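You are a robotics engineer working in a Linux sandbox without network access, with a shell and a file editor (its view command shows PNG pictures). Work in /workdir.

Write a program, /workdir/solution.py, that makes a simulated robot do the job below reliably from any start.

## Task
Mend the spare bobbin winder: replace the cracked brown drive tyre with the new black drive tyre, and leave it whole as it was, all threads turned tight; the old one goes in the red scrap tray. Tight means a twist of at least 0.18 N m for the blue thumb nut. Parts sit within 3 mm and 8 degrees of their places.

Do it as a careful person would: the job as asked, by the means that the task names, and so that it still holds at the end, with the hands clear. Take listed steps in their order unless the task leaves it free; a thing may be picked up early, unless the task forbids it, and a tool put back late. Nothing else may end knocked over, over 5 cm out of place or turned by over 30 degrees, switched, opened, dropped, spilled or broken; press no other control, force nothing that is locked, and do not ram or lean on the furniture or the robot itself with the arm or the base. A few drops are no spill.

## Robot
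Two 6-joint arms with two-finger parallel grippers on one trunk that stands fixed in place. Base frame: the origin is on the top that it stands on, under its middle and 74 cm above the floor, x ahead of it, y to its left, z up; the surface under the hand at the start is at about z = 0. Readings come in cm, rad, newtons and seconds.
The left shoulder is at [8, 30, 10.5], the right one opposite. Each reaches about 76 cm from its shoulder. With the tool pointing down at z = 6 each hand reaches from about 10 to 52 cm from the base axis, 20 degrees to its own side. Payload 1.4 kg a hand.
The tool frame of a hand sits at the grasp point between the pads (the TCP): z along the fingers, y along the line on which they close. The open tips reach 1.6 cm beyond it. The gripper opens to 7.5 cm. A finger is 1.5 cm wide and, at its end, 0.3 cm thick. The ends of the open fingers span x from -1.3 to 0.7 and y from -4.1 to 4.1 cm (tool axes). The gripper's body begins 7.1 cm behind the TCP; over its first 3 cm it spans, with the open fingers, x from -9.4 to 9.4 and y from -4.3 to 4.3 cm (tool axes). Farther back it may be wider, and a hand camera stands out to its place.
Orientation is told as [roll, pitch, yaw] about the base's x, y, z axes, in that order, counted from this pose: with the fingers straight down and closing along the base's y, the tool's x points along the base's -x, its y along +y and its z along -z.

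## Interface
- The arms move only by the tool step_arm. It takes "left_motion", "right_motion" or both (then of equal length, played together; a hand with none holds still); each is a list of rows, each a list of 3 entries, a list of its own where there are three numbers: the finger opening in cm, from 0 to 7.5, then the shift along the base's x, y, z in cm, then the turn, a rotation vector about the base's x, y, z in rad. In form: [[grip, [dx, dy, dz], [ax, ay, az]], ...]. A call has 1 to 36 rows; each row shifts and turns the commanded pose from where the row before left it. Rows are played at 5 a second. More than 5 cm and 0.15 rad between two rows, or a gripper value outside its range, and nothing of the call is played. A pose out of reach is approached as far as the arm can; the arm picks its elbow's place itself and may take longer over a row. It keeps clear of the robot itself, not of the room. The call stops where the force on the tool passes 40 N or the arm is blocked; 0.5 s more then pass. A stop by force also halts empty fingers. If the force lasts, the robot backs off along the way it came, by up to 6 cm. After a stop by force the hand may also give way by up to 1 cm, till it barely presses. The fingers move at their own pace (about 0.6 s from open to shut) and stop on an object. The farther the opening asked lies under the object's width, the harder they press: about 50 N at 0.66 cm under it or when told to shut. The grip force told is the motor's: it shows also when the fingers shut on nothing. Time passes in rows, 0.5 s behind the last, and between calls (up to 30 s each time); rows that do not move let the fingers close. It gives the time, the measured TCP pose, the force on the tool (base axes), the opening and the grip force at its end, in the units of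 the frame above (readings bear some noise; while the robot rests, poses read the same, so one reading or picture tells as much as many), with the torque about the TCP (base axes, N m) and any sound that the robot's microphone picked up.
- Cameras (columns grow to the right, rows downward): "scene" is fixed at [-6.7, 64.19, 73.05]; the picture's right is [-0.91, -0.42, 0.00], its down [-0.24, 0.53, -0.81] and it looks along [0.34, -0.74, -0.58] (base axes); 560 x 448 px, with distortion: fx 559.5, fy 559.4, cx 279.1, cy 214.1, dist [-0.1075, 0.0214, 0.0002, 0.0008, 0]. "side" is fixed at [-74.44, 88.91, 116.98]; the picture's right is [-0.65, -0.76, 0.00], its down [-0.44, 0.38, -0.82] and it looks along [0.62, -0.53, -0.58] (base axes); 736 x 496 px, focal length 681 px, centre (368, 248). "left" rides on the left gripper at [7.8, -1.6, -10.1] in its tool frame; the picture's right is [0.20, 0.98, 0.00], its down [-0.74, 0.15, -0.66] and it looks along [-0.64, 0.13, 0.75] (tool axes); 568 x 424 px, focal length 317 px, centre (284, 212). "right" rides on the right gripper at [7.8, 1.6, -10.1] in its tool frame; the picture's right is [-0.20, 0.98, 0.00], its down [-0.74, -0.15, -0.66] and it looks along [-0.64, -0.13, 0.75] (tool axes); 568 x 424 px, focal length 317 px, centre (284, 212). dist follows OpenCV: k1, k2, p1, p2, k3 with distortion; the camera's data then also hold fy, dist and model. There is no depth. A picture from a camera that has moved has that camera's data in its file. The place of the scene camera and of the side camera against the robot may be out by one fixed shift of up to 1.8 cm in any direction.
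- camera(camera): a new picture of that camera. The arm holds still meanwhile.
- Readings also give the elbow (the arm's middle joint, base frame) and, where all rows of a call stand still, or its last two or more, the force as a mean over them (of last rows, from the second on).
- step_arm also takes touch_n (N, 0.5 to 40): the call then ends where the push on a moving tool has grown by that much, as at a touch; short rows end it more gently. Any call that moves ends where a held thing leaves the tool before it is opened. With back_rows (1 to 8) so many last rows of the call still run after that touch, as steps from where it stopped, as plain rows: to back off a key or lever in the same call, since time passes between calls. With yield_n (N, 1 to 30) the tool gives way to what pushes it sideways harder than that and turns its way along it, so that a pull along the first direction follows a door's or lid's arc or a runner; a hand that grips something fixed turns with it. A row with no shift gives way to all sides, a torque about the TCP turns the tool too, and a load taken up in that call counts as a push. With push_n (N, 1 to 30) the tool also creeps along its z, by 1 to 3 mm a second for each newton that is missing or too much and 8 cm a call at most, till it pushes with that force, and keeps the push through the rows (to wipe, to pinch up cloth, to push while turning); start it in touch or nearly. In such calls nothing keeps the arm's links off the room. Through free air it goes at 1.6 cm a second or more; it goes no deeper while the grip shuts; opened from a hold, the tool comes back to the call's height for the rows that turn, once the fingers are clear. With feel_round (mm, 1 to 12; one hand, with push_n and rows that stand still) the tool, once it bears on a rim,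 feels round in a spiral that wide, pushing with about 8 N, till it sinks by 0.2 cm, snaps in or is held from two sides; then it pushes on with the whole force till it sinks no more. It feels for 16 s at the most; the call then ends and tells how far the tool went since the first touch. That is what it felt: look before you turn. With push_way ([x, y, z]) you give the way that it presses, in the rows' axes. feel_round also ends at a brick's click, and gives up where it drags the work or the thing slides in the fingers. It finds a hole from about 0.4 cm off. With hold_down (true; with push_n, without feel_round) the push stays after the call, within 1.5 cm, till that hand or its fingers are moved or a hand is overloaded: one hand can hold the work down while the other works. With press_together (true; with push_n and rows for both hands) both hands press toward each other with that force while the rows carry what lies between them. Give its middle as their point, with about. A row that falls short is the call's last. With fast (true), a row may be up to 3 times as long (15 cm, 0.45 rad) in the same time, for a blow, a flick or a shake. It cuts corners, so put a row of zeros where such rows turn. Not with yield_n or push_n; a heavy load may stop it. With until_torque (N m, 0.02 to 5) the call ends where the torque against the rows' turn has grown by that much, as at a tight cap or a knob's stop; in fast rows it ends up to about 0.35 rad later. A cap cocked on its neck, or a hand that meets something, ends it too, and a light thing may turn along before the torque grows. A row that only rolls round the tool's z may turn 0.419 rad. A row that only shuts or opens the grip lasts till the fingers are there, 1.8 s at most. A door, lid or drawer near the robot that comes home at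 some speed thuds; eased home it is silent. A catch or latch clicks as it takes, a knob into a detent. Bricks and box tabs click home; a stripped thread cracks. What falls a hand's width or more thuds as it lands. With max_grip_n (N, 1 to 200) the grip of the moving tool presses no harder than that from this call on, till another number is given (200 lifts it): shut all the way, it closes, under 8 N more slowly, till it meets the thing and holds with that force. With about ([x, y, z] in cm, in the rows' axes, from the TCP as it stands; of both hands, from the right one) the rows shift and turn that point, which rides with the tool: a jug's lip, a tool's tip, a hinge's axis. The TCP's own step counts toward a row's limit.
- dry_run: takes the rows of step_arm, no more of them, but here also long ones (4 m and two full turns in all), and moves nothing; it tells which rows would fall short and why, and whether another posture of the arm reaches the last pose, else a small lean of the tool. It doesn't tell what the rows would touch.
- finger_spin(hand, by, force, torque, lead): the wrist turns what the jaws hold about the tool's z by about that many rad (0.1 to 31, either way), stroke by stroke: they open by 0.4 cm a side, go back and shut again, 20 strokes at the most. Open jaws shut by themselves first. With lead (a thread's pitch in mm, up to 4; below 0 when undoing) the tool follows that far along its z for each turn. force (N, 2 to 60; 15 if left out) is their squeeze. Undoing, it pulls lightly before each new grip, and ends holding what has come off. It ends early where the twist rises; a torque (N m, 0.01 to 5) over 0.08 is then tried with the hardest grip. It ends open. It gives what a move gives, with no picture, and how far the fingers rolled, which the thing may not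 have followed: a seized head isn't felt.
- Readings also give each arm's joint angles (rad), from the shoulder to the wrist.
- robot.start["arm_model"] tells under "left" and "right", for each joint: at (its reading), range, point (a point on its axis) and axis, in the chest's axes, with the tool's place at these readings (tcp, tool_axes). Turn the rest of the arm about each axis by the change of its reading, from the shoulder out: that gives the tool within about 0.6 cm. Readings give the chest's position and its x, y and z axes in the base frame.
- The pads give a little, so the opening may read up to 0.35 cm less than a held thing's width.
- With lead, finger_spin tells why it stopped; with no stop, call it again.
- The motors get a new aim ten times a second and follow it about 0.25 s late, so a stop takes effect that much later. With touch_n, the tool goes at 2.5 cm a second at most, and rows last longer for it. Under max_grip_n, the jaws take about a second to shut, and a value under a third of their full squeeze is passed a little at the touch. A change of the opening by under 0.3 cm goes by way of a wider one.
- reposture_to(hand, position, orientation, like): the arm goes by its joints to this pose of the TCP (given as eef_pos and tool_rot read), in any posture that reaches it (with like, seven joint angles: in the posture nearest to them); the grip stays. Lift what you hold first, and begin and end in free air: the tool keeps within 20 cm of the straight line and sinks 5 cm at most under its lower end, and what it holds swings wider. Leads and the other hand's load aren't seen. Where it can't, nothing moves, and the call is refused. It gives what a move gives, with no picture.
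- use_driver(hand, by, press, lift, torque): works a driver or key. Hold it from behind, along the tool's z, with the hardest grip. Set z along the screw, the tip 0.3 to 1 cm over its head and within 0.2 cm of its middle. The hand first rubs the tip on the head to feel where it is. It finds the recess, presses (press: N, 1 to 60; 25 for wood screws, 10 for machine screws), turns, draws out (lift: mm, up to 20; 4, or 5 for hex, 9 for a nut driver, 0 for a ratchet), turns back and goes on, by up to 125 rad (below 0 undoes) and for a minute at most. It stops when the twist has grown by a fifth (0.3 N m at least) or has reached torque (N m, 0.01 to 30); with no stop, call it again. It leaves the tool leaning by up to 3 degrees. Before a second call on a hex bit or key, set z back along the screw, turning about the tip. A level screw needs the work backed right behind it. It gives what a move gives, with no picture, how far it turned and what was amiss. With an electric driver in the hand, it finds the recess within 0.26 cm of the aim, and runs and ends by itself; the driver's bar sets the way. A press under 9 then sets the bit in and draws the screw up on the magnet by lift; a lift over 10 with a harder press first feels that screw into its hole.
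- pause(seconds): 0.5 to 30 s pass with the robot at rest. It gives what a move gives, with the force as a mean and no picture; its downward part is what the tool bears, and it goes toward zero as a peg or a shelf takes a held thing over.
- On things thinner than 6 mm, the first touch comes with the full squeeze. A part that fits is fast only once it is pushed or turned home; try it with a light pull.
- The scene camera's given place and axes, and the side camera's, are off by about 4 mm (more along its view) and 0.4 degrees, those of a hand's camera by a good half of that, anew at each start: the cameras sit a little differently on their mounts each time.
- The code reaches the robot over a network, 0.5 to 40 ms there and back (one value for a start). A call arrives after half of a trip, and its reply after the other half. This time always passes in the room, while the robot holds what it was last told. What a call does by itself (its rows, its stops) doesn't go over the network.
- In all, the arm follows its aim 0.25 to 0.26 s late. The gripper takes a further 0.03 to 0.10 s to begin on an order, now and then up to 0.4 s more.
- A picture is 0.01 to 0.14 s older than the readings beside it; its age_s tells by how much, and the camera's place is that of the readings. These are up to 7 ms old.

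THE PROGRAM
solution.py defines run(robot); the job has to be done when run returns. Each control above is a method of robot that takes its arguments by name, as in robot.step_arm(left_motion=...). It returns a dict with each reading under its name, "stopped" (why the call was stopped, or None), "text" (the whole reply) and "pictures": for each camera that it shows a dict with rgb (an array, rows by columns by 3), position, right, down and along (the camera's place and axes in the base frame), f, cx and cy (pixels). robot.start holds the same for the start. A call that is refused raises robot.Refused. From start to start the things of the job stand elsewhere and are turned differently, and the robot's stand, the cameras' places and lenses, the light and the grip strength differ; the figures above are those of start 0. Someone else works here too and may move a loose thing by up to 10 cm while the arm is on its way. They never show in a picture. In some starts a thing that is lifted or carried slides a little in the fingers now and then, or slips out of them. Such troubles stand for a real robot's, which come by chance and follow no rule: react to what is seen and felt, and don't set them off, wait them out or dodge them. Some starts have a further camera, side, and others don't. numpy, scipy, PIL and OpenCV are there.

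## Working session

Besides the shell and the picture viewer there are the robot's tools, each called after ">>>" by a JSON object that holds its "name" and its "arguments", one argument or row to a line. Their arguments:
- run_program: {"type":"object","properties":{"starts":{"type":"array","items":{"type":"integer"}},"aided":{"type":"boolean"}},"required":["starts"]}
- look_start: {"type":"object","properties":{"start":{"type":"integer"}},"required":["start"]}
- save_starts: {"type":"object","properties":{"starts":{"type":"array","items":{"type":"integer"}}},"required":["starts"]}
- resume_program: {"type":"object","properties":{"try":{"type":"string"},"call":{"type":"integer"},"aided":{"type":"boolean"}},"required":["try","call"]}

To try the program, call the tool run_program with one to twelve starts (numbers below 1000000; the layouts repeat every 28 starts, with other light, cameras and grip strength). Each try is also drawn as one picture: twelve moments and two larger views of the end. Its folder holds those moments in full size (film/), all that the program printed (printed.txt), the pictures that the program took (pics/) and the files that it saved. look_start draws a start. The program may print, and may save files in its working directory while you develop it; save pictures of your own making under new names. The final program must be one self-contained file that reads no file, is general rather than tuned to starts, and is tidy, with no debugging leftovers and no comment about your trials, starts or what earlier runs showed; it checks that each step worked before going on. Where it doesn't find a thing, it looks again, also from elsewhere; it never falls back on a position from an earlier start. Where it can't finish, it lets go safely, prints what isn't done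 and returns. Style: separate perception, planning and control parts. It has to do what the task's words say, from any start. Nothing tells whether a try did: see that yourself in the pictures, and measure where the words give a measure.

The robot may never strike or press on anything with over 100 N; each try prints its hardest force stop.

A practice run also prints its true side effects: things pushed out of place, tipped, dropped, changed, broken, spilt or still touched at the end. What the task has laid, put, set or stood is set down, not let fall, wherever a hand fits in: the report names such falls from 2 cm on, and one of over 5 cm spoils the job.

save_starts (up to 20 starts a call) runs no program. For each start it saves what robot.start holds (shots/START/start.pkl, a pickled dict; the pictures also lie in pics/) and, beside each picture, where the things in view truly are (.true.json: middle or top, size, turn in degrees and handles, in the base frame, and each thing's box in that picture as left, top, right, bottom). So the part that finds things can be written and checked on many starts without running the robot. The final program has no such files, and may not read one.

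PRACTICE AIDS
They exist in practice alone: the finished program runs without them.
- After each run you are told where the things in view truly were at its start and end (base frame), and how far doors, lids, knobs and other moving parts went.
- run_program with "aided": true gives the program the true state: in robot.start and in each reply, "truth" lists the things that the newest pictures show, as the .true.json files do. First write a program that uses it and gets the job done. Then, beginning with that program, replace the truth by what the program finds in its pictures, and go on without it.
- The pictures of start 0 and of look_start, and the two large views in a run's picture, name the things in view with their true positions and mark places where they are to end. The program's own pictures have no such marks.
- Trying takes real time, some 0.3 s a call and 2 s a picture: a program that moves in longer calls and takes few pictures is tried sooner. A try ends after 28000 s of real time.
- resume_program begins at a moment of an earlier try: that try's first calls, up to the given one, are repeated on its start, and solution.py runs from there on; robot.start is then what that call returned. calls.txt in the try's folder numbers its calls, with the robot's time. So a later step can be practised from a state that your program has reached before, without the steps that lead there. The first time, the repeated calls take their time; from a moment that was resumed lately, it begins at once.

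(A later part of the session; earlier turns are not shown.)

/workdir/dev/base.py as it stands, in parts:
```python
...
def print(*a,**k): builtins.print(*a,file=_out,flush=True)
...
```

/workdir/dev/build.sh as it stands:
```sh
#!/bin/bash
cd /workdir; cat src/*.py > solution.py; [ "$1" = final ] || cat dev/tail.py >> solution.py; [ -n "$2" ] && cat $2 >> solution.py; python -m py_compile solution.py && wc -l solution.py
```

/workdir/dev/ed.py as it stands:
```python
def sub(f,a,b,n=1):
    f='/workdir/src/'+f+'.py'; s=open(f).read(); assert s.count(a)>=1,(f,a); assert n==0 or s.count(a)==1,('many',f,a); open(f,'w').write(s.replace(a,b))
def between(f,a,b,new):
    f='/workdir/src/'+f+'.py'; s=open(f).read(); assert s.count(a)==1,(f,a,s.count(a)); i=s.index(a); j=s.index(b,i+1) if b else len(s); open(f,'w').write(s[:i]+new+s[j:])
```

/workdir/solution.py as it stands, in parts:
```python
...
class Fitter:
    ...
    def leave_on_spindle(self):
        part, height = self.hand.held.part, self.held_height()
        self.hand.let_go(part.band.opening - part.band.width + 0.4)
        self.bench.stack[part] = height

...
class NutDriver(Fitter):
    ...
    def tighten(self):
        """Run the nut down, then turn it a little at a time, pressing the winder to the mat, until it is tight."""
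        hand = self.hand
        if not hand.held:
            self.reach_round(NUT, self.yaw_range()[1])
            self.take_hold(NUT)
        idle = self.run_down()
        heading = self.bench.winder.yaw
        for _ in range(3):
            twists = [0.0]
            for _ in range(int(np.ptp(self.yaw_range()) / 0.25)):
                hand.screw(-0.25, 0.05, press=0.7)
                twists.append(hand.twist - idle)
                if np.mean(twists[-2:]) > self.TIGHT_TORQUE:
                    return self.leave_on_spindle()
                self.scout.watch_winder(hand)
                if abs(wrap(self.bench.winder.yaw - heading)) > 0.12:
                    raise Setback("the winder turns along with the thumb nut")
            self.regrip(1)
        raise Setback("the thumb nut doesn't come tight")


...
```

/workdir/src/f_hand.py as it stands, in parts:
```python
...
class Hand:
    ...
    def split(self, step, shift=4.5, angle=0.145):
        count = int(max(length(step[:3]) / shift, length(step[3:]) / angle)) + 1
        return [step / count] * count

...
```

```bash
cd /workdir; cat > /tmp/e.py <<'EOF'
exec(open('/workdir/dev/ed.py').read())
sub('g_job','''                if np.mean(twists[-2:]) > self.TIGHT_TORQUE:
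                    return self.leave_on_spindle()
''','''                if np.mean(twists[-2:]) > self.TIGHT_TORQUE:
                    print(f"The thumb nut is done up with about {max(twists[-2:]):.2f} N m.")
                    return self.leave_on_spindle()
''')
EOF
python /tmp/e.py; dev/build.sh final; cp solution.py dev/final_024.py
```

```text
2146 solution.py
```

>>> {"name": "run_program", "arguments": {
  "starts": [204,205,206,207,208,209,210,211,212,213,214,215],
  "aided": false
}}

```text
start 204: the program ran to its end; ended at 675 s after 470 calls; force stops 0; side effects: none; picture: runs/024_start204/film.png
truly, at the start (base frame, cm): spare winder body middle [25.3, 8.9, 5.6], turned -101.0 degrees; black drive tyre middle [14.2, -12.3, 1.8], turned -125.0 degrees; clamp plate middle [25.8, 11.0, 7.3], turned -101.0 degrees; blue thumb nut middle [25.8, 11.0, 9.9], turned -101.0 degrees; cracked brown drive tyre middle [25.8, 11.0, 6.0], turned -101.0 degrees; scrap tray top [33.1, -14.2, 1.6], turned -94.0 degrees; tension knob middle [37.2, 28.6, 2.2], turned -90.0 degrees; tension knob middle [43.4, 28.6, 2.2], turned -90.0 degrees; red cone spring middle [37.2, 35.0, 2.9], turned -90.0 degrees; yellow cone spring middle [43.4, 35.0, 2.9], turned -90.0 degrees; tension knob middle [31.0, 28.6, 2.2], turned -90.0 degrees; green cone spring middle [31.0, 35.0, 2.9], turned -90.0 degrees; black release collar middle [37.2, 41.4, 2.4], turned -90.0 degrees; black release collar middle [43.4, 41.4, 2.4], turned -90.0 degrees; black release collar middle [31.0, 41.4, 2.4], turned -90.0 degrees; red scrap tray middle [33.1, -14.2, 2.3], turned -94.0 degrees
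truly, at the end (base frame, cm): spare winder body middle [25.3, 8.9, 5.6], turned -101.0 degrees; black drive tyre middle [25.8, 11.0, 6.0], turned -76.0 degrees; clamp plate middle [25.8, 11.0, 7.3], turned -106.0 degrees; brass collar middle [25.8, 11.0, 8.5], turned -97.0 degrees; blue thumb nut middle [25.8, 11.0, 9.9], turned -138.0 degrees; cracked brown drive tyre middle [33.2, -14.7, 2.2], turned -99.0 degrees; scrap tray top [33.1, -14.2, 1.6], turned -94.0 degrees; tension knob middle [37.2, 28.6, 2.2], turned -90.0 degrees; tension knob middle [43.4, 28.6, 2.2], turned -90.0 degrees; red cone spring middle [37.2, 35.0, 2.9], turned -90.0 degrees; yellow cone spring middle [43.4, 35.0, 2.9], turned -90.0 degrees; tension knob middle [31.0, 28.6, 2.2], turned -90.0 degrees; green cone spring middle [31.0, 35.0, 2.9], turned -90.0 degrees; black release collar middle [37.2, 41.4, 2.4], turned -90.0 degrees; black release collar middle [43.4, 41.4, 2.4], turned -90.0 degrees; black release collar middle [31.0, 41.4, 2.4], turned -90.0 degrees
The thumb nut is done up with about 0.33 N m.
The winder is mended.

start 205: the program ran to its end; ended at 701 s after 491 calls; force stops 0; side effects: none; picture: runs/024_start205/film.png
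truly, at the start (base frame, cm): spare winder body middle [36.5, -7.8, 5.6], turned -85.0 degrees; black drive tyre middle [20.4, -8.2, 1.8], turned 155.0 degrees; clamp plate middle [36.3, -5.6, 7.3], turned -85.0 degrees; blue thumb nut middle [36.3, -5.6, 9.9], turned -85.0 degrees; cracked brown drive tyre middle [36.3, -5.6, 6.0], turned -85.0 degrees; scrap tray top [39.7, -27.2, 1.6], turned -94.0 degrees; black release collar middle [42.2, 26.4, 2.4], turned -90.0 degrees; tension disc middle [42.2, 32.8, 2.3], turned -90.0 degrees; black release collar middle [36.0, 26.4, 2.4], turned -90.0 degrees; red scrap tray middle [39.7, -27.2, 2.3], turned -94.0 degrees; tension disc middle [36.0, 32.8, 2.3], turned -90.0 degrees; tension unit kit board middle [36.0, 29.6, 1.3], turned -90.0 degrees; black release collar middle [48.4, 26.4, 2.4], turned -90.0 degrees; red cone spring middle [42.2, 20.0, 2.9], turned -90.0 degrees; tension disc middle [48.4, 32.8, 2.3], turned -90.0 degrees; green cone spring middle [36.0, 20.0, 2.9], turned -90.0 degrees
truly, at the end (base frame, cm): spare winder body middle [36.5, -7.8, 5.6], turned -85.0 degrees; black drive tyre middle [36.3, -5.6, 6.0], turned 136.0 degrees; clamp plate middle [36.3, -5.6, 7.3], turned -79.0 degrees; blue thumb nut middle [36.3, -5.6, 9.9], turned -13.0 degrees; cracked brown drive tyre middle [39.7, -27.2, 2.2], turned -100.0 degrees; scrap tray top [39.7, -27.1, 1.6], turned -94.0 degrees; black release collar middle [42.2, 26.4, 2.4], turned -90.0 degrees; tension disc middle [42.2, 32.8, 2.3], turned -90.0 degrees; black release collar middle [36.0, 26.4, 2.4], turned -90.0 degrees; tension disc middle [36.0, 32.8, 2.3], turned -90.0 degrees; red scrap tray middle [39.7, -27.1, 2.3], turned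 -94.0 degrees; tension unit kit board middle [36.0, 29.6, 1.3], turned -90.0 degrees; black release collar middle [48.4, 26.4, 2.4], turned -90.0 degrees; tension disc middle [48.4, 32.8, 2.3], turned -90.0 degrees; red cone spring middle [42.2, 20.0, 2.9], turned -90.0 degrees; green cone spring middle [36.0, 20.0, 2.9], turned -90.0 degrees
The thumb nut is done up with about 0.35 N m.
The winder is mended.

start 206: the program ran to its end; ended at 883 s after 682 calls; force stops 0; side effects: none; picture: runs/024_start206/film.png
truly, at the start (base frame, cm): spare winder body middle [36.4, 5.3, 5.6], turned -129.0 degrees; black drive tyre middle [21.7, 9.8, 1.8], turned -156.0 degrees; clamp plate middle [37.8, 7.0, 7.3], turned -129.0 degrees; brass collar middle [37.8, 7.0, 8.5], turned -129.0 degrees; blue thumb nut middle [37.8, 7.0, 9.9], turned -129.0 degrees; cracked brown drive tyre middle [37.8, 7.0, 6.0], turned -129.0 degrees; scrap tray top [32.2, -10.4, 1.6], turned 174.0 degrees; red cone spring middle [42.2, 30.0, 2.9], turned -90.0 degrees; green cone spring middle [36.0, 30.0, 2.9], turned -90.0 degrees; tension knob middle [42.2, 23.6, 2.2], turned -90.0 degrees; tension knob middle [36.0, 23.6, 2.2], turned -90.0 degrees; black release collar middle [42.2, 36.4, 2.4], turned -90.0 degrees; black release collar middle [36.0, 36.4, 2.4], turned -90.0 degrees; yellow cone spring middle [48.4, 30.0, 2.9], turned -90.0 degrees; tension knob middle [48.4, 23.6, 2.2], turned -90.0 degrees; black release collar middle [48.4, 36.4, 2.4], turned -90.0 degrees
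truly, at the end (base frame, cm): spare winder body middle [36.4, 5.3, 5.6], turned -129.0 degrees; black drive tyre middle [37.8, 7.0, 6.0], turned -145.0 degrees; clamp plate middle [37.8, 7.0, 7.3], turned -132.0 degrees; brass collar middle [37.8, 7.0, 8.5], turned -132.0 degrees; blue thumb nut middle [37.8, 7.0, 9.9], turned -150.0 degrees; cracked brown drive tyre middle [32.3, -10.5, 2.2], turned -159.0 degrees; scrap tray top [32.2, -10.4, 1.6], turned 174.0 degrees; red cone spring middle [42.2, 30.0, 2.9], turned -90.0 degrees; green cone spring middle [36.0, 30.0, 2.9], turned -90.0 degrees; tension knob middle [42.2, 23.6, 2.2], turned -90.0 degrees; tension knob middle [36.0, 23.6, 2.2], turned -90.0 degrees; black release collar middle [42.2, 36.4, 2.4], turned -90.0 degrees; black release collar middle [36.0, 36.4, 2.4], turned -90.0 degrees; yellow cone spring middle [48.4, 30.0, 2.9], turned -90.0 degrees; tension knob middle [48.4, 23.6, 2.2], turned -90.0 degrees; black release collar middle [48.4, 36.4, 2.4], turned -90.0 degrees
The thumb nut is done up with about 0.33 N m.
The winder is mended.

start 207: the program ran to its end; ended at 731 s after 522 calls; force stops 0; side effects: none; picture: runs/024_start207/film.png
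truly, at the start (base frame, cm): spare winder body middle [20.1, 6.2, 5.6], turned -93.0 degrees; black drive tyre middle [16.1, -13.4, 1.8], turned -161.0 degrees; clamp plate middle [20.2, 8.4, 7.3], turned -93.0 degrees; blue thumb nut middle [20.2, 8.4, 9.9], turned -93.0 degrees; cracked brown drive tyre middle [20.2, 8.4, 6.0], turned -93.0 degrees; scrap tray top [34.8, -15.7, 1.6], turned -91.0 degrees; red cone spring middle [37.2, 30.0, 2.9], turned -90.0 degrees; yellow cone spring middle [43.4, 30.0, 2.9], turned -90.0 degrees; tension knob middle [37.2, 23.6, 2.2], turned -90.0 degrees; tension knob middle [43.4, 23.6, 2.2], turned -90.0 degrees; black release collar middle [37.2, 36.4, 2.4], turned -90.0 degrees; black release collar middle [43.4, 36.4, 2.4], turned -90.0 degrees; green cone spring middle [31.0, 30.0, 2.9], turned -90.0 degrees; tension knob middle [31.0, 23.6, 2.2], turned -90.0 degrees; black release collar middle [31.0, 36.4, 2.4], turned -90.0 degrees; tension disc middle [37.2, 42.8, 2.3], turned -90.0 degrees
truly, at the end (base frame, cm): spare winder body middle [20.1, 6.3, 5.6], turned -94.0 degrees; black drive tyre middle [20.2, 8.5, 6.0], turned -142.0 degrees; clamp plate middle [20.3, 8.5, 7.3], turned -95.0 degrees; brass collar middle [20.2, 8.5, 8.5], turned -95.0 degrees; blue thumb nut middle [20.2, 8.4, 9.9], turned -120.0 degrees; cracked brown drive tyre middle [34.5, -15.7, 2.2], turned 160.0 degrees; scrap tray top [34.8, -15.8, 1.6], turned -91.0 degrees; red cone spring middle [37.2, 30.0, 2.9], turned -90.0 degrees; yellow cone spring middle [43.4, 30.0, 2.9], turned -90.0 degrees; tension knob middle [37.2, 23.6, 2.2], turned -90.0 degrees; black release collar middle [37.2, 36.4, 2.4], turned -90.0 degrees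; tension knob middle [43.4, 23.6, 2.2], turned -90.0 degrees; black release collar middle [43.4, 36.4, 2.4], turned -90.0 degrees; green cone spring middle [31.0, 30.0, 2.9], turned -90.0 degrees; tension knob middle [31.0, 23.6, 2.2], turned -90.0 degrees; black release collar middle [31.0, 36.4, 2.4], turned -90.0 degrees
The thumb nut is done up with about 0.35 N m.
The winder is mended.

start 208: the program ran to its end; ended at 735 s after 523 calls; force stops 0; side effects: none; picture: runs/024_start208/film.png
truly, at the start (base frame, cm): spare winder body middle [28.8, 3.4, 5.6], turned -74.0 degrees; black drive tyre middle [19.1, -13.3, 1.8], turned -60.0 degrees; clamp plate middle [28.1, 5.5, 7.3], turned -74.0 degrees; brass collar middle [28.1, 5.5, 8.5], turned -74.0 degrees; blue thumb nut middle [28.1, 5.5, 9.9], turned -74.0 degrees; cracked brown drive tyre middle [28.1, 5.5, 6.0], turned -74.0 degrees; scrap tray top [39.8, -16.3, 1.6], turned -84.0 degrees; red cone spring middle [42.2, 30.0, 2.9], turned -90.0 degrees; green cone spring middle [36.0, 30.0, 2.9], turned -90.0 degrees; tension knob middle [42.2, 23.6, 2.2], turned -90.0 degrees; tension knob middle [36.0, 23.6, 2.2], turned -90.0 degrees; black release collar middle [42.2, 36.4, 2.4], turned -90.0 degrees; black release collar middle [36.0, 36.4, 2.4], turned -90.0 degrees; yellow cone spring middle [48.4, 30.0, 2.9], turned -90.0 degrees; tension knob middle [48.4, 23.6, 2.2], turned -90.0 degrees; black release collar middle [48.4, 36.4, 2.4], turned -90.0 degrees
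truly, at the end (base frame, cm): spare winder body middle [28.7, 3.4, 5.6], turned -73.0 degrees; black drive tyre middle [28.1, 5.5, 6.0], turned -31.0 degrees; clamp plate middle [22.0, 3.7, 2.0], turned 160.0 degrees; brass collar middle [39.4, 3.3, 1.8], turned -86.0 degrees; blue thumb nut middle [41.0, 8.9, 2.0], turned -180.0 degrees; cracked brown drive tyre middle [39.7, -16.5, 2.2], turned 7.0 degrees; scrap tray top [39.8, -16.3, 1.6], turned -84.0 degrees; red cone spring middle [42.2, 30.0, 2.9], turned -90.0 degrees; green cone spring middle [36.0, 30.0, 2.9], turned -90.0 degrees; tension knob middle [42.2, 23.6, 2.2], turned -90.0 degrees; tension knob middle [36.0, 23.6, 2.2], turned -90.0 degrees; black release collar middle [42.2, 36.4, 2.4], turned -90.0 degrees; black release collar middle [36.0, 36.4, 2.4], turned -90.0 degrees; tension knob middle [48.4, 23.6, 2.2], turned -90.0 degrees; black release collar middle [48.4, 36.4, 2.4], turned -90.0 degrees; tension unit kit board middle [36.0, 39.6, 1.3], turned -90.0 degrees
take off the clamp plate: the clamp plate slipped out of the fingers
fit the clamp plate: the clamp plate slipped out of the fingers
fit the clamp plate: the clamp plate isn't between the fingers
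fit the clamp plate: the clamp plate isn't between the fingers
fit the clamp plate: the clamp plate lies where the left hand can't get at it
fit the clamp plate: the clamp plate lies where the right hand can't get at it
fit the clamp plate: the clamp plate lies where the right hand can't get at it
Not done: fit the clamp plate; fit the brass collar; do up the thumb nut

start 209: the program ran to its end; ended at 712 s after 550 calls; force stops 0; side effects: none; picture: runs/024_start209/film.png
truly, at the start (base frame, cm): spare winder body middle [30.2, 3.2, 5.6], turned -108.0 degrees; black drive tyre middle [20.3, 0.1, 1.8], turned -102.0 degrees; clamp plate middle [30.9, 5.3, 7.3], turned -108.0 degrees; brass collar middle [30.9, 5.3, 8.5], turned -108.0 degrees; blue thumb nut middle [30.9, 5.3, 9.9], turned -108.0 degrees; cracked brown drive tyre middle [30.9, 5.3, 6.0], turned -108.0 degrees; scrap tray top [26.7, -17.2, 1.6], turned -123.0 degrees; red cone spring middle [42.2, 30.0, 2.9], turned -90.0 degrees; green cone spring middle [36.0, 30.0, 2.9], turned -90.0 degrees; tension knob middle [42.2, 23.6, 2.2], turned -90.0 degrees; tension knob middle [36.0, 23.6, 2.2], turned -90.0 degrees; black release collar middle [42.2, 36.4, 2.4], turned -90.0 degrees; black release collar middle [36.0, 36.4, 2.4], turned -90.0 degrees; yellow cone spring middle [48.4, 30.0, 2.9], turned -90.0 degrees; tension knob middle [48.4, 23.6, 2.2], turned -90.0 degrees; black release collar middle [48.4, 36.4, 2.4], turned -90.0 degrees
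truly, at the end (base frame, cm): spare winder body middle [30.2, 3.2, 5.6], turned -108.0 degrees; black drive tyre middle [30.9, 5.3, 6.0], turned -154.0 degrees; clamp plate middle [30.9, 5.3, 7.3], turned -28.0 degrees; brass collar middle [30.9, 5.3, 8.5], turned -118.0 degrees; blue thumb nut middle [30.9, 5.3, 9.9], turned -137.0 degrees; cracked brown drive tyre middle [26.7, -17.6, 2.2], turned -129.0 degrees; scrap tray top [26.7, -17.2, 1.6], turned -123.0 degrees; red cone spring middle [42.2, 30.0, 2.9], turned -90.0 degrees; green cone spring middle [36.0, 30.0, 2.9], turned -90.0 degrees; tension knob middle [42.2, 23.6, 2.2], turned -90.0 degrees; black release collar middle [42.2, 36.4, 2.4], turned -90.0 degrees; tension knob middle [36.0, 23.6, 2.2], turned -90.0 degrees; black release collar middle [36.0, 36.4, 2.4], turned -90.0 degrees; yellow cone spring middle [48.4, 30.0, 2.9], turned -90.0 degrees; tension knob middle [48.4, 23.6, 2.2], turned -90.0 degrees; black release collar middle [48.4, 36.4, 2.4], turned -90.0 degrees
fit the clamp plate: the clamp plate isn't between the fingers
The thumb nut is done up with about 0.28 N m.
The winder is mended.

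start 210: the program ran to its end; ended at 736 s after 519 calls; force stops 0; side effects: none; picture: runs/024_start210/film.png
truly, at the start (base frame, cm): spare winder body middle [24.8, 3.8, 5.6], turned -59.0 degrees; black drive tyre middle [11.7, 5.7, 1.6], turned 113.0 degrees; clamp plate middle [23.6, 5.7, 7.3], turned -59.0 degrees; blue thumb nut middle [23.6, 5.7, 9.9], turned -59.0 degrees; cracked brown drive tyre middle [23.6, 5.7, 6.0], turned -59.0 degrees; scrap tray top [37.1, -14.6, 1.6], turned -83.0 degrees; tension knob middle [37.2, 28.6, 2.2], turned -90.0 degrees; tension knob middle [43.4, 28.6, 2.2], turned -90.0 degrees; red cone spring middle [37.2, 35.0, 2.9], turned -90.0 degrees; yellow cone spring middle [43.4, 35.0, 2.9], turned -90.0 degrees; tension knob middle [31.0, 28.6, 2.2], turned -90.0 degrees; green cone spring middle [31.0, 35.0, 2.9], turned -90.0 degrees; black release collar middle [37.2, 41.4, 2.4], turned -90.0 degrees; black release collar middle [43.4, 41.4, 2.4], turned -90.0 degrees; black release collar middle [31.0, 41.4, 2.4], turned -90.0 degrees; red scrap tray middle [37.1, -14.6, 2.3], turned -83.0 degrees
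truly, at the end (base frame, cm): spare winder body middle [24.8, 3.8, 5.6], turned -59.0 degrees; black drive tyre middle [23.6, 5.7, 6.0], turned -81.0 degrees; clamp plate middle [23.6, 5.7, 7.3], turned -63.0 degrees; brass collar middle [23.6, 5.7, 8.5], turned -63.0 degrees; blue thumb nut middle [23.6, 5.7, 9.9], turned -99.0 degrees; cracked brown drive tyre middle [37.0, -14.6, 2.2], turned -89.0 degrees; scrap tray top [37.1, -14.6, 1.6], turned -83.0 degrees; tension knob middle [37.2, 28.6, 2.2], turned -90.0 degrees; tension knob middle [43.4, 28.6, 2.2], turned -90.0 degrees; red cone spring middle [37.2, 35.0, 2.9], turned -90.0 degrees; yellow cone spring middle [43.4, 35.0, 2.9], turned -90.0 degrees; tension knob middle [31.0, 28.6, 2.2], turned -90.0 degrees; green cone spring middle [31.0, 35.0, 2.9], turned -90.0 degrees; black release collar middle [37.2, 41.4, 2.4], turned -90.0 degrees; black release collar middle [43.4, 41.4, 2.4], turned -90.0 degrees; red scrap tray middle [37.1, -14.6, 2.3], turned -83.0 degrees
The thumb nut is done up with about 0.34 N m.
The winder is mended.

start 211: the program ran to its end; ended at 761 s after 523 calls; force stops 0; side effects: none; picture: runs/024_start211/film.png
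truly, at the start (base frame, cm): spare winder body middle [26.2, -4.1, 5.6], turned -80.0 degrees; black drive tyre middle [16.4, -19.6, 1.8], turned 82.0 degrees; clamp plate middle [25.9, -1.9, 7.3], turned -80.0 degrees; blue thumb nut middle [25.9, -1.9, 9.9], turned -80.0 degrees; cracked brown drive tyre middle [25.9, -1.9, 6.0], turned -80.0 degrees; scrap tray top [35.6, -26.2, 1.6], turned -88.0 degrees; black release collar middle [37.2, 26.4, 2.4], turned -90.0 degrees; tension disc middle [37.2, 32.8, 2.3], turned -90.0 degrees; black release collar middle [43.4, 26.4, 2.4], turned -90.0 degrees; tension disc middle [43.4, 32.8, 2.3], turned -90.0 degrees; red scrap tray middle [35.6, -26.2, 2.3], turned -88.0 degrees; black release collar middle [31.0, 26.4, 2.4], turned -90.0 degrees; tension disc middle [31.0, 32.8, 2.3], turned -90.0 degrees; red cone spring middle [37.2, 20.0, 2.9], turned -90.0 degrees; tension disc middle [37.2, 39.2, 2.3], turned -90.0 degrees; yellow cone spring middle [43.4, 20.0, 2.9], turned -90.0 degrees
truly, at the end (base frame, cm): spare winder body middle [26.2, -4.1, 5.6], turned -80.0 degrees; black drive tyre middle [25.8, -1.9, 6.0], turned -175.0 degrees; clamp plate middle [25.8, -1.9, 7.3], turned -85.0 degrees; brass collar middle [25.8, -1.9, 8.5], turned -82.0 degrees; blue thumb nut middle [25.8, -1.9, 9.9], turned -88.0 degrees; cracked brown drive tyre middle [35.8, -26.5, 2.2], turned -136.0 degrees; scrap tray top [35.6, -26.2, 1.6], turned -88.0 degrees; tension disc middle [37.2, 32.8, 2.3], turned -90.0 degrees; tension disc middle [43.4, 32.8, 2.3], turned -90.0 degrees; black release collar middle [37.2, 26.4, 2.4], turned -90.0 degrees; black release collar middle [43.4, 26.4, 2.4], turned -90.0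 degrees; red scrap tray middle [35.6, -26.2, 2.3], turned -88.0 degrees; tension disc middle [37.2, 39.2, 2.3], turned -90.0 degrees; tension disc middle [31.0, 32.8, 2.3], turned -90.0 degrees; tension disc middle [43.4, 39.2, 2.3], turned -90.0 degrees; black release collar middle [31.0, 26.4, 2.4], turned -90.0 degrees
do up the thumb nut: the blue thumb nut isn't where it was
The thumb nut is done up with about 0.32 N m.
The winder is mended.

start 212: the program ran to its end; ended at 719 s after 527 calls; force stops 0; side effects: none; picture: runs/024_start212/film.png
truly, at the start (base frame, cm): spare winder body middle [35.2, 1.8, 5.6], turned -106.0 degrees; black drive tyre middle [28.5, -13.4, 1.8], turned -105.0 degrees; clamp plate middle [35.8, 4.0, 7.3], turned -106.0 degrees; blue thumb nut middle [35.8, 4.0, 9.9], turned -106.0 degrees; cracked brown drive tyre middle [35.8, 4.0, 6.0], turned -106.0 degrees; scrap tray top [16.8, 2.4, 1.4], turned 173.0 degrees; red cone spring middle [42.2, 30.0, 2.9], turned -90.0 degrees; green cone spring middle [36.0, 30.0, 2.9], turned -90.0 degrees; tension knob middle [42.2, 23.6, 2.2], turned -90.0 degrees; tension knob middle [36.0, 23.6, 2.2], turned -90.0 degrees; black release collar middle [42.2, 36.4, 2.4], turned -90.0 degrees; black release collar middle [36.0, 36.4, 2.4], turned -90.0 degrees; yellow cone spring middle [48.4, 30.0, 2.9], turned -90.0 degrees; tension knob middle [48.4, 23.6, 2.2], turned -90.0 degrees; black release collar middle [48.4, 36.4, 2.4], turned -90.0 degrees; tension unit kit board middle [36.0, 39.6, 1.3], turned -90.0 degrees
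truly, at the end (base frame, cm): spare winder body middle [35.2, 1.8, 5.6], turned -106.0 degrees; black drive tyre middle [35.8, 3.9, 6.0], turned -77.0 degrees; clamp plate middle [35.9, 4.0, 7.3], turned -112.0 degrees; brass collar middle [35.9, 4.0, 8.5], turned -112.0 degrees; blue thumb nut middle [35.8, 4.0, 9.9], turned -20.0 degrees; cracked brown drive tyre middle [17.0, 2.5, 2.0], turned -134.0 degrees; scrap tray top [16.6, 2.4, 1.3], turned 172.0 degrees; red cone spring middle [42.2, 30.0, 2.9], turned -90.0 degrees; green cone spring middle [36.0, 30.0, 2.9], turned -90.0 degrees; tension knob middle [42.2, 23.6, 2.2], turned -90.0 degrees; black release collar middle [42.2, 36.4, 2.4], turned -90.0 degrees; tension knob middle [36.0, 23.6, 2.2], turned -90.0 degrees; black release collar middle [36.0, 36.4, 2.4], turned -90.0 degrees; yellow cone spring middle [48.4, 30.0, 2.9], turned -90.0 degrees; tension knob middle [48.4, 23.6, 2.2], turned -90.0 degrees; black release collar middle [48.4, 36.4, 2.4], turned -90.0 degrees
The thumb nut is done up with about 0.35 N m.
The winder is mended.

start 213: the program ran to its end; ended at 726 s after 510 calls; force stops 0; side effects: none; picture: runs/024_start213/film.png
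truly, at the start (base frame, cm): spare winder body middle [29.3, 0.5, 5.6], turned -47.0 degrees; black drive tyre middle [11.3, 2.0, 1.3], turned -120.0 degrees; clamp plate middle [27.8, 2.1, 7.3], turned -47.0 degrees; blue thumb nut middle [27.8, 2.1, 9.9], turned -47.0 degrees; cracked brown drive tyre middle [27.8, 2.1, 6.0], turned -47.0 degrees; scrap tray top [36.8, -20.6, 1.6], turned -87.0 degrees; black release collar middle [37.2, 31.4, 2.4], turned -90.0 degrees; black release collar middle [43.4, 31.4, 2.4], turned -90.0 degrees; red cone spring middle [37.2, 25.0, 2.9], turned -90.0 degrees; yellow cone spring middle [43.4, 25.0, 2.9], turned -90.0 degrees; tension disc middle [37.2, 37.8, 2.3], turned -90.0 degrees; black release collar middle [31.0, 31.4, 2.4], turned -90.0 degrees; tension disc middle [43.4, 37.8, 2.3], turned -90.0 degrees; green cone spring middle [31.0, 25.0, 2.9], turned -90.0 degrees; red scrap tray middle [36.8, -20.6, 2.3], turned -87.0 degrees; tension knob middle [37.2, 18.6, 2.2], turned -90.0 degrees
truly, at the end (base frame, cm): spare winder body middle [29.3, 0.5, 5.6], turned -47.0 degrees; black drive tyre middle [27.8, 2.1, 6.0], turned -20.0 degrees; clamp plate middle [27.8, 2.1, 7.3], turned -49.0 degrees; brass collar middle [27.8, 2.1, 8.5], turned -49.0 degrees; blue thumb nut middle [27.8, 2.1, 9.9], turned -73.0 degrees; cracked brown drive tyre middle [36.6, -20.8, 2.2], turned -169.0 degrees; scrap tray top [36.7, -20.6, 1.6], turned -87.0 degrees; black release collar middle [37.2, 31.4, 2.4], turned -90.0 degrees; black release collar middle [43.4, 31.4, 2.4], turned -90.0 degrees; red cone spring middle [37.2, 25.0, 2.9], turned -90.0 degrees; yellow cone spring middle [43.4, 25.0, 2.9], turned -90.0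 degrees; black release collar middle [31.0, 31.4, 2.4], turned -90.0 degrees; tension disc middle [37.2, 37.8, 2.3], turned -90.0 degrees; green cone spring middle [31.0, 25.0, 2.9], turned -90.0 degrees; tension disc middle [43.4, 37.8, 2.3], turned -90.0 degrees; red scrap tray middle [36.7, -20.6, 2.3], turned -87.0 degrees
The thumb nut is done up with about 0.34 N m.
The winder is mended.

start 214: the program ran to its end; ended at 708 s after 504 calls; force stops 0; side effects: none; picture: runs/024_start214/film.png
truly, at the start (base frame, cm): spare winder body middle [37.2, 4.5, 5.6], turned -131.0 degrees; black drive tyre middle [25.5, -13.4, 1.8], turned 0.0 degrees; clamp plate middle [38.7, 6.1, 7.3], turned -131.0 degrees; blue thumb nut middle [38.7, 6.1, 9.9], turned -131.0 degrees; cracked brown drive tyre middle [38.7, 6.1, 6.0], turned -131.0 degrees; scrap tray top [37.3, -13.4, 1.6], turned 109.0 degrees; red cone spring middle [42.2, 30.0, 2.9], turned -90.0 degrees; green cone spring middle [36.0, 30.0, 2.9], turned -90.0 degrees; tension knob middle [42.2, 23.6, 2.2], turned -90.0 degrees; tension knob middle [36.0, 23.6, 2.2], turned -90.0 degrees; black release collar middle [42.2, 36.4, 2.4], turned -90.0 degrees; black release collar middle [36.0, 36.4, 2.4], turned -90.0 degrees; yellow cone spring middle [48.4, 30.0, 2.9], turned -90.0 degrees; tension knob middle [48.4, 23.6, 2.2], turned -90.0 degrees; black release collar middle [48.4, 36.4, 2.4], turned -90.0 degrees; tension unit kit board middle [36.0, 39.6, 1.3], turned -90.0 degrees
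truly, at the end (base frame, cm): spare winder body middle [37.2, 4.4, 5.6], turned -132.0 degrees; black drive tyre middle [38.7, 6.1, 6.0], turned 29.0 degrees; clamp plate middle [38.7, 6.1, 7.3], turned -123.0 degrees; brass collar middle [38.7, 6.0, 8.5], turned -135.0 degrees; blue thumb nut middle [38.7, 6.1, 9.9], turned -48.0 degrees; cracked brown drive tyre middle [37.5, -13.5, 2.2], turned -131.0 degrees; scrap tray top [37.3, -13.4, 1.6], turned 109.0 degrees; red cone spring middle [42.2, 30.0, 2.9], turned -90.0 degrees; green cone spring middle [36.0, 30.0, 2.9], turned -90.0 degrees; tension knob middle [42.2, 23.6, 2.2], turned -90.0 degrees; tension knob middle [36.0, 23.6, 2.2], turned -90.0 degrees; black release collar middle [42.2, 36.4, 2.4], turned -90.0 degrees; black release collar middle [36.0, 36.4, 2.4], turned -90.0 degrees; yellow cone spring middle [48.4, 30.0, 2.9], turned -90.0 degrees; tension knob middle [48.4, 23.6, 2.2], turned -90.0 degrees; black release collar middle [48.4, 36.4, 2.4], turned -90.0 degrees
The thumb nut is done up with about 0.31 N m.
The winder is mended.

start 215: the program ran to its end; ended at 724 s after 497 calls; force stops 0; side effects: none; picture: runs/024_start215/film.png
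truly, at the start (base frame, cm): spare winder body middle [29.4, 2.7, 5.6], turned -105.0 degrees; black drive tyre middle [22.9, -14.1, 1.8], turned -42.0 degrees; clamp plate middle [30.0, 4.9, 7.3], turned -105.0 degrees; blue thumb nut middle [30.0, 4.9, 9.9], turned -105.0 degrees; cracked brown drive tyre middle [30.0, 4.9, 6.0], turned -105.0 degrees; scrap tray top [40.1, -18.4, 1.6], turned -80.0 degrees; red cone spring middle [42.2, 30.0, 2.9], turned -90.0 degrees; green cone spring middle [36.0, 30.0, 2.9], turned -90.0 degrees; tension knob middle [42.2, 23.6, 2.2], turned -90.0 degrees; tension knob middle [36.0, 23.6, 2.2], turned -90.0 degrees; black release collar middle [42.2, 36.4, 2.4], turned -90.0 degrees; black release collar middle [36.0, 36.4, 2.4], turned -90.0 degrees; yellow cone spring middle [48.4, 30.0, 2.9], turned -90.0 degrees; tension knob middle [48.4, 23.6, 2.2], turned -90.0 degrees; black release collar middle [48.4, 36.4, 2.4], turned -90.0 degrees; red scrap tray middle [40.1, -18.4, 2.3], turned -80.0 degrees
truly, at the end (base frame, cm): spare winder body middle [29.4, 2.7, 5.6], turned -105.0 degrees; black drive tyre middle [30.0, 4.8, 6.0], turned -22.0 degrees; clamp plate middle [30.0, 4.9, 7.3], turned -118.0 degrees; brass collar middle [29.9, 4.9, 8.5], turned -118.0 degrees; blue thumb nut middle [29.9, 4.9, 9.9], turned -136.0 degrees; cracked brown drive tyre middle [39.9, -18.5, 2.2], turned 153.0 degrees; scrap tray top [40.1, -18.4, 1.6], turned -80.0 degrees; red cone spring middle [42.2, 30.0, 2.9], turned -90.0 degrees; green cone spring middle [36.0, 30.0, 2.9], turned -90.0 degrees; tension knob middle [42.2, 23.6, 2.2], turned -90.0 degrees; tension knob middle [36.0, 23.6, 2.2], turned -90.0 degrees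; black release collar middle [42.2, 36.4, 2.4], turned -90.0 degrees; black release collar middle [36.0, 36.4, 2.4], turned -90.0 degrees; tension knob middle [48.4, 23.6, 2.2], turned -90.0 degrees; red scrap tray middle [40.1, -18.4, 2.3], turned -80.0 degrees; tension unit base middle [27.2, 29.4, 4.5], turned -90.0 degrees
The thumb nut is done up with about 0.31 N m.
The winder is mended.
```

View /workdir/runs/024_start208/film.png

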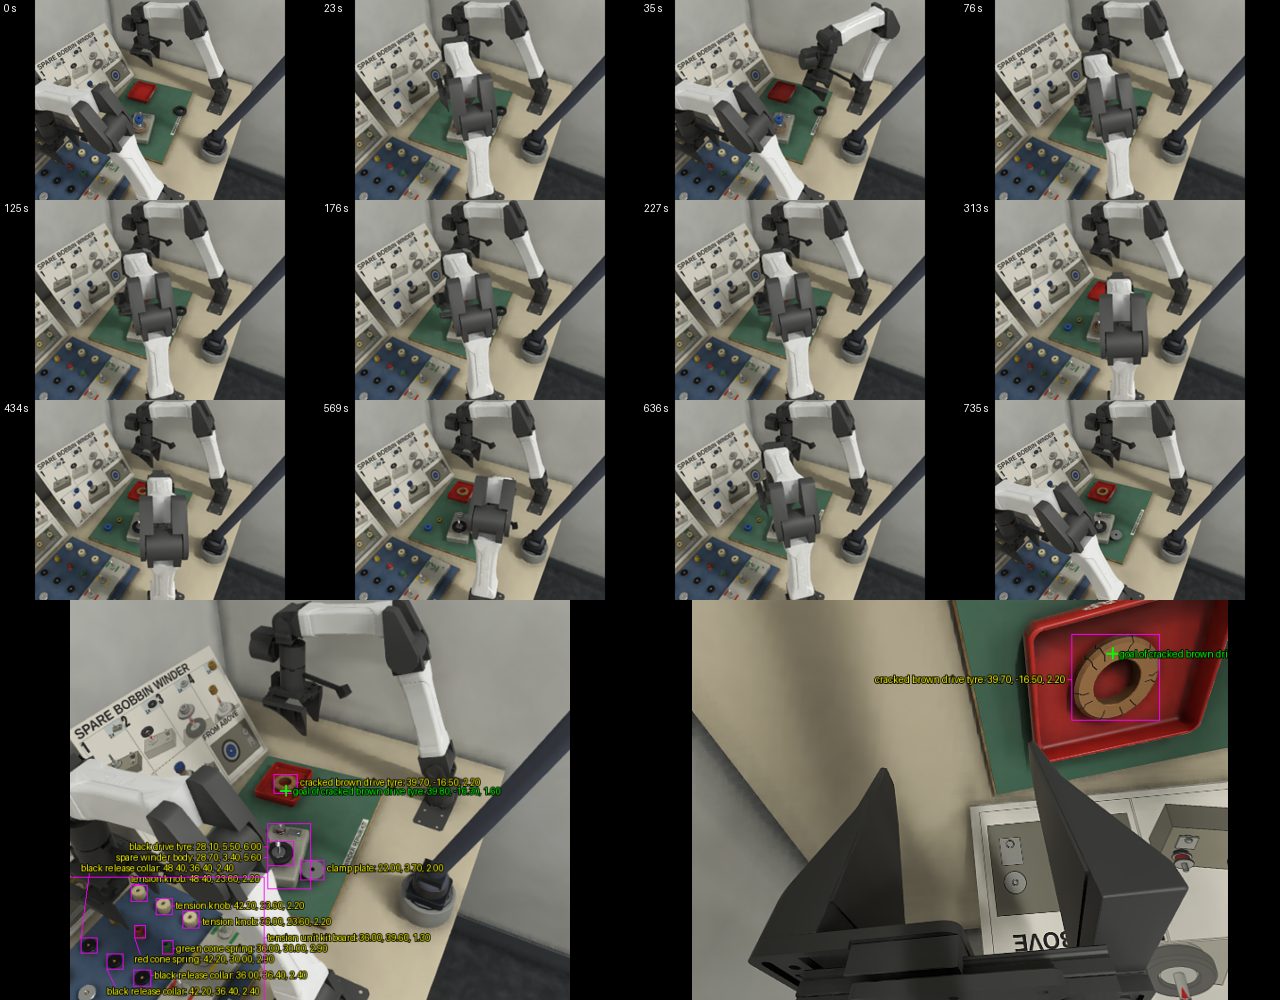

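```bash
cd /workdir; ls runs/024_start208/pics | grep png | tr '\n' ' '; cat dev/tail.py; cat dev/ov.py
```

```text
000_left.png 000_right.png 000_scene.png 000_side.png 007_right.png 009_right.png 011_right.png 018_left.png 020_left.png 023_left.png 024_scene.png 025_side.png 026_scene.png 030_left.png 033_scene.png 034_scene.png 038_right.png 044_left.png 046_left.png 048_left.png 058_left.png 067_left.png 076_left.png 085_left.png 094_left.png 103_left.png 111_left.png 120_left.png 130_left.png 141_left.png 149_left.png 150_left.png 154_left.png 164_left.png 166_left.png 168_left.png 176_left.png 179_left.png 190_left.png 192_left.png 194_left.png 196_left.png 198_left.png 209_left.png 211_left.png 213_left.png 215_left.png 217_left.png 219_left.png 230_left.png 234_left.png 243_left.png 245_left.png 247_left.png 249_left.png 251_left.png 264_left.png 267_left.png 280_right.png 284_right.png 287_right.png 293_right.png 297_right.png 300_right.png 310_right.png 315_left.png 318_left.png 321_left.png 324_left.png 330_left.png 334_left.png 336_left.png 338_left.png 340_left.png 346_left.png 350_left.png 354_left.png 358_left.png 364_left.png 368_left.png 373_left.png 375_left.png 376_left.png 379_left.png 383_left.png 389_left.png 392_left.png 399_left.png 402_left.png 404_left.png 405_left.png 408_left.png 415_left.png 418_left.png 423_left.png 427_left.png 433_left.png 446_left.png 449_left.png 452_left.png 455_left.png 458_left.png 462_left.png 467_left.png 473_left.png 485_left.png 489_left.png 492_left.png 495_left.png 498_left.png 501_left.png 506_left.png 510_left.png 512_left.png 513_left.png 516_left.png 522_left.png 525_left.png 529_left.png 534_left.png 540_left.png 552_left.png 555_left.png 558_left.png 559_left.png 562_left.png 565_left.png 567_left.png 568_left.png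 571_left.png 

# ---------------- DEV ONLY ----------------
import pickle as _pickle, time as _time, traceback as _tb, inspect as _inspect
_T=open('trace.txt','w'); _LOG=[]; _S=dict(n=0,depth=0,truth={},clock=0,pic=None,t0=_time.time())
def _f(x):
    if isinstance(x,Pose): return f"<{x.p[0]:.2f},{x.p[1]:.2f},{x.p[2]:.2f} y{x.yaw:.2f} a{x.axis[0]:.3f},{x.axis[1]:.3f}{'' if x.axis[2]>0 else ' DOWN'}>"
    if isinstance(x,Fit): return f"{_f(x.pose)}q{x.quality:.2f}n{x.samples}"
    if isinstance(x,Grasp): return f'{_f(x.pose)}s{x.score:.1f}b{x.band.width}'
    if isinstance(x,list) and x and isinstance(x[0],Fit): return _f(tuple(x[:2]))
    if isinstance(x,Part): return x.name.split()[-1] if 'tyre' not in x.name else x.colour
    if isinstance(x,Held): return _f(x.part)+_f(x.pose)
    if isinstance(x,Hand): return x.side[0].upper()
    if isinstance(x,(bool,np.bool_,int,str)) or x is None: return str(x)
    if isinstance(x,(float,np.floating)): return f"{x:.2f}"
    if isinstance(x,np.ndarray): return '['+','.join(f'{v:.2f}' for v in x.ravel())+']' if x.size<=7 else '_'
    if isinstance(x,(tuple,list)) and len(x)<=4: return '('+','.join(_f(v) for v in x)+')'
    return '_'
def _w(s): _T.write(f"{_S['n']:4d} {' '*_S['depth']}{s}\n"); _T.flush()
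def _traced(fn,name,enter):
    def g(*a,**k):
        args=' '.join(s for s in map(_f,a) if s!='_' and '(_' not in s and s!='()')
        if enter: _w(f"> {name} {args}")
        _S['depth']+=enter; t=_time.process_time()
        try: r=fn(*a,**k)
        except Setback as e:
            if not getattr(e,'told',0): e.told=1; _w(f"! SETBACK in {name}: {e}")
            raise
        finally: _S['depth']-=enter
        t=_time.process_time()-t
        if not enter: _w(f"= {name} {args} -> {_f(r)}"+(f' [{t:.1f}s]' if t>0.5 else ''))
        elif r is not None and _f(r)!='_': _w(f"< {name} {_f(r)}")
        if not enter and a and isinstance(a[0],View):
            v=a[0]; _LOG.append(dict(kind=name,n=v._n,cam=v._cam,camera=(v.camera.p,v.camera.R),tool=v.tool and (v.tool.p,v.tool.R),opening=v.fingers and v.fingers.opening,args=_plain(a[1:]),result=_plain(r),truth=dict(_S['truth'])))
        return r
    return g
def _plain(x):
    if isinstance(x,Pose): return ('Pose',x.p,x.R)
    if isinstance(x,Fit): return ('Fit',_plain(x.pose),x.quality,x.samples)
    if isinstance(x,Held): return ('Held',_plain(x.part),_plain(x.pose))
    if isinstance(x,(Part,Turned,Block)): return ('Name',([k for k,v in globals().items() if v is x and k.isupper()] or ['None'])[0])
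    if isinstance(x,dict): return ('Dict',[(_plain(k),_plain(v)) for k,v in x.items()])
    if isinstance(x,(list,tuple)): return [_plain(v) for v in x]
    return x if isinstance(x,(np.ndarray,float,int,str,np.floating,bool,np.bool_)) else None
_vi=View.__init__
def _vinit(self,picture,*a,**k): _vi(self,picture,*a,**k); self._n=picture.get('_n',0); self._cam=picture.get('_cam')
View.__init__=_vinit
for _n,_v in list(globals().items()):
    if _inspect.isfunction(_v) and _n.split('_')[0] in ('track','acquire','spot','height','read','judge') and _n!='read_pixels' or _n in ('plan_parking','lies_in_tray'): globals()[_n]=_traced(_v,_n,0)
for _c in [Hand]+[globals()[k] for k in ('Scout','Fitter','Carrier','NutDriver','Job') if k in globals()]:
    for _n,_v in list(vars(_c).items()):
        if _inspect.isfunction(_v) and _n[0]!='_' and not _inspect.isgeneratorfunction(_v) and _n not in ('reading','picture','look','play','split','steps_through','unload','holding_over','is_lost','look_for','holding_level','holding_on_axis','yaw_range','strokes','holds_on_spindle','choose_worker','other','route','reaches','parking_spot','spindle_feet','likely_places','spot_loose','take_hold','leave_on_spindle','brief','let_go','nearest_hand','note_bare_mat','on_axis','take_bearings','spindle_yaw','follow','push','nudge','relax','set_opening','grasp_for','withdraw','held_height','watch_winder'): setattr(_c,_n,_traced(_v,_n,1))
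_SHORT={'spare winder body':'W','black drive tyre':'new','clamp plate':'pl','brass collar':'co','blue thumb nut':'nut','cracked brown drive tyre':'old','scrap tray':'tray'}
class _Proxy:
    def __init__(s,r): s._r=r; s.start=r.start; s.Refused=r.Refused; s._truth(r.start)
    def _truth(s,r):
        out=''
        for t in r.get('truth') or []:
            k=_SHORT.get(t['name'])
            if k:
                v=(t.get('centre') or t.get('top'),t.get('yaw'),t.get('tilt'))
                if _S['truth'].get(k)!=v: out+=f" {k}{v[0]}y{v[1]}t{v[2]}".replace(', ',',')
                _S['truth'][k]=v
        if out: _w('TRUE'+out)
    def __getattr__(s,name):
        def call(**k):
            t0=_time.time(); c0=_S['clock']; r=getattr(s._r,name)(**k); _LOG.append(dict(kind='time',n=_S['n']+1,name=name,real=_time.time()-t0,sim=r.get('clock',c0)-c0)); _S['n']+=1; _S['clock']=r.get('clock',_S['clock'])
            for c,p in (r.get('pictures') or {}).items(): p['_n']=_S['n']; p['_cam']=c
            if name=='step_arm':
                side='left' if 'left_motion' in k else 'right'; rows=k[side+'_motion']; g=lambda n: np.array(r[f'{side}_{n}'],float)
                opts={a:b for a,b in k.items() if 'motion' not in a}
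                extra=[l for l in r['text'].split('\n') if not l.startswith(('left_','right_','clock','chest','left joints','right joints'))]
                _w(f". {side[0].upper()} {len(rows)}r g{rows[0][0]:.1f} d{_f(np.sum([x[1] for x in rows],0))} r{_f(np.sum([x[2] for x in rows],0))} {opts or ''} -> {_f(g('eef_pos'))} {_f(g('tool_rot'))} F{np.round(g('contact_force')).astype(int).tolist()} T{_f(g('wrist_torque'))} w{float(g('gripper_width')):.2f}/{float(g('grip_force')):.0f} {'STOP '+str(r['stopped']) if r['stopped'] else ''} {' '.join(extra)[:200] if not r['stopped'] or len(extra)>1 else ''}")
                _LOG.append(dict(kind='step',n=_S['n'],side=side,rows=rows,opts=opts,reply={a:b for a,b in r.items() if a not in('pictures','truth')}))
            if name=='dry_run' and 'fall short' in r['text']: _w('. dry '+r['text'][20:150])
            s._truth(r); return r
        return call
_run=run
def run(robot):
    try: _run(_Proxy(robot))
    except Exception: e=_tb.format_exc(); _w(e); print(e[-300:])
    _pickle.dump(_LOG,open('log.pkl','wb')); print('calls',_S['n'],'clock',round(_S['clock']),'real',round(_time.time()-_S['t0']))
exec(open('/workdir/dev/lib.py').read())
# ov.py cols S half run:n run:n ...   (n followed by p: no overlay)
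cols,S,half=int(sys.argv[1]),float(sys.argv[2]),int(sys.argv[3]); ims=[]; R={}
for a in sys.argv[4:]:
    r,n=a.split(':'); r=R.setdefault(r,None) or Run(r); k=int(n.rstrip('p')); k=min(r.files,key=lambda c:abs(c-k))
    ims.append(r.overlay(k,S,half,n.endswith('p')))
mont(ims,'/workdir/pics/m.png',cols,1.0,sys.argv[4:])
```

```bash
cd /workdir; cat > dev/mp.py <<'EOF'
import sys,glob,cv2,numpy as np
d,cols,S=sys.argv[1],int(sys.argv[2]),float(sys.argv[3]); r,s=d.split('.'); d=f'/workdir/runs/{int(r):03d}_start{s}/pics'
ims=[]
for n in sys.argv[4:]:
    f=glob.glob(f'{d}/{int(n):03d}_*.png')[0]; im=cv2.resize(cv2.imread(f),(int(568*S),int(424*S)),interpolation=cv2.INTER_AREA)[:int(340*S)].copy()
    cv2.putText(im,n,(4,16),0,0.55,(0,255,255),2); ims.append(im)
while len(ims)%cols: ims.append(0*ims[0])
cv2.imwrite('/workdir/pics/m.png',np.vstack([np.hstack(ims[i:i+cols]) for i in range(0,len(ims),cols)]))
EOF
python dev/mp.py 24.208 4 0.62 219 230 234 243 446 449 452 455 458 462 467 473 485 489 492 495 498 501 506 510 516 522 529 534 540 552 562 571
```

```text
(no output)
```

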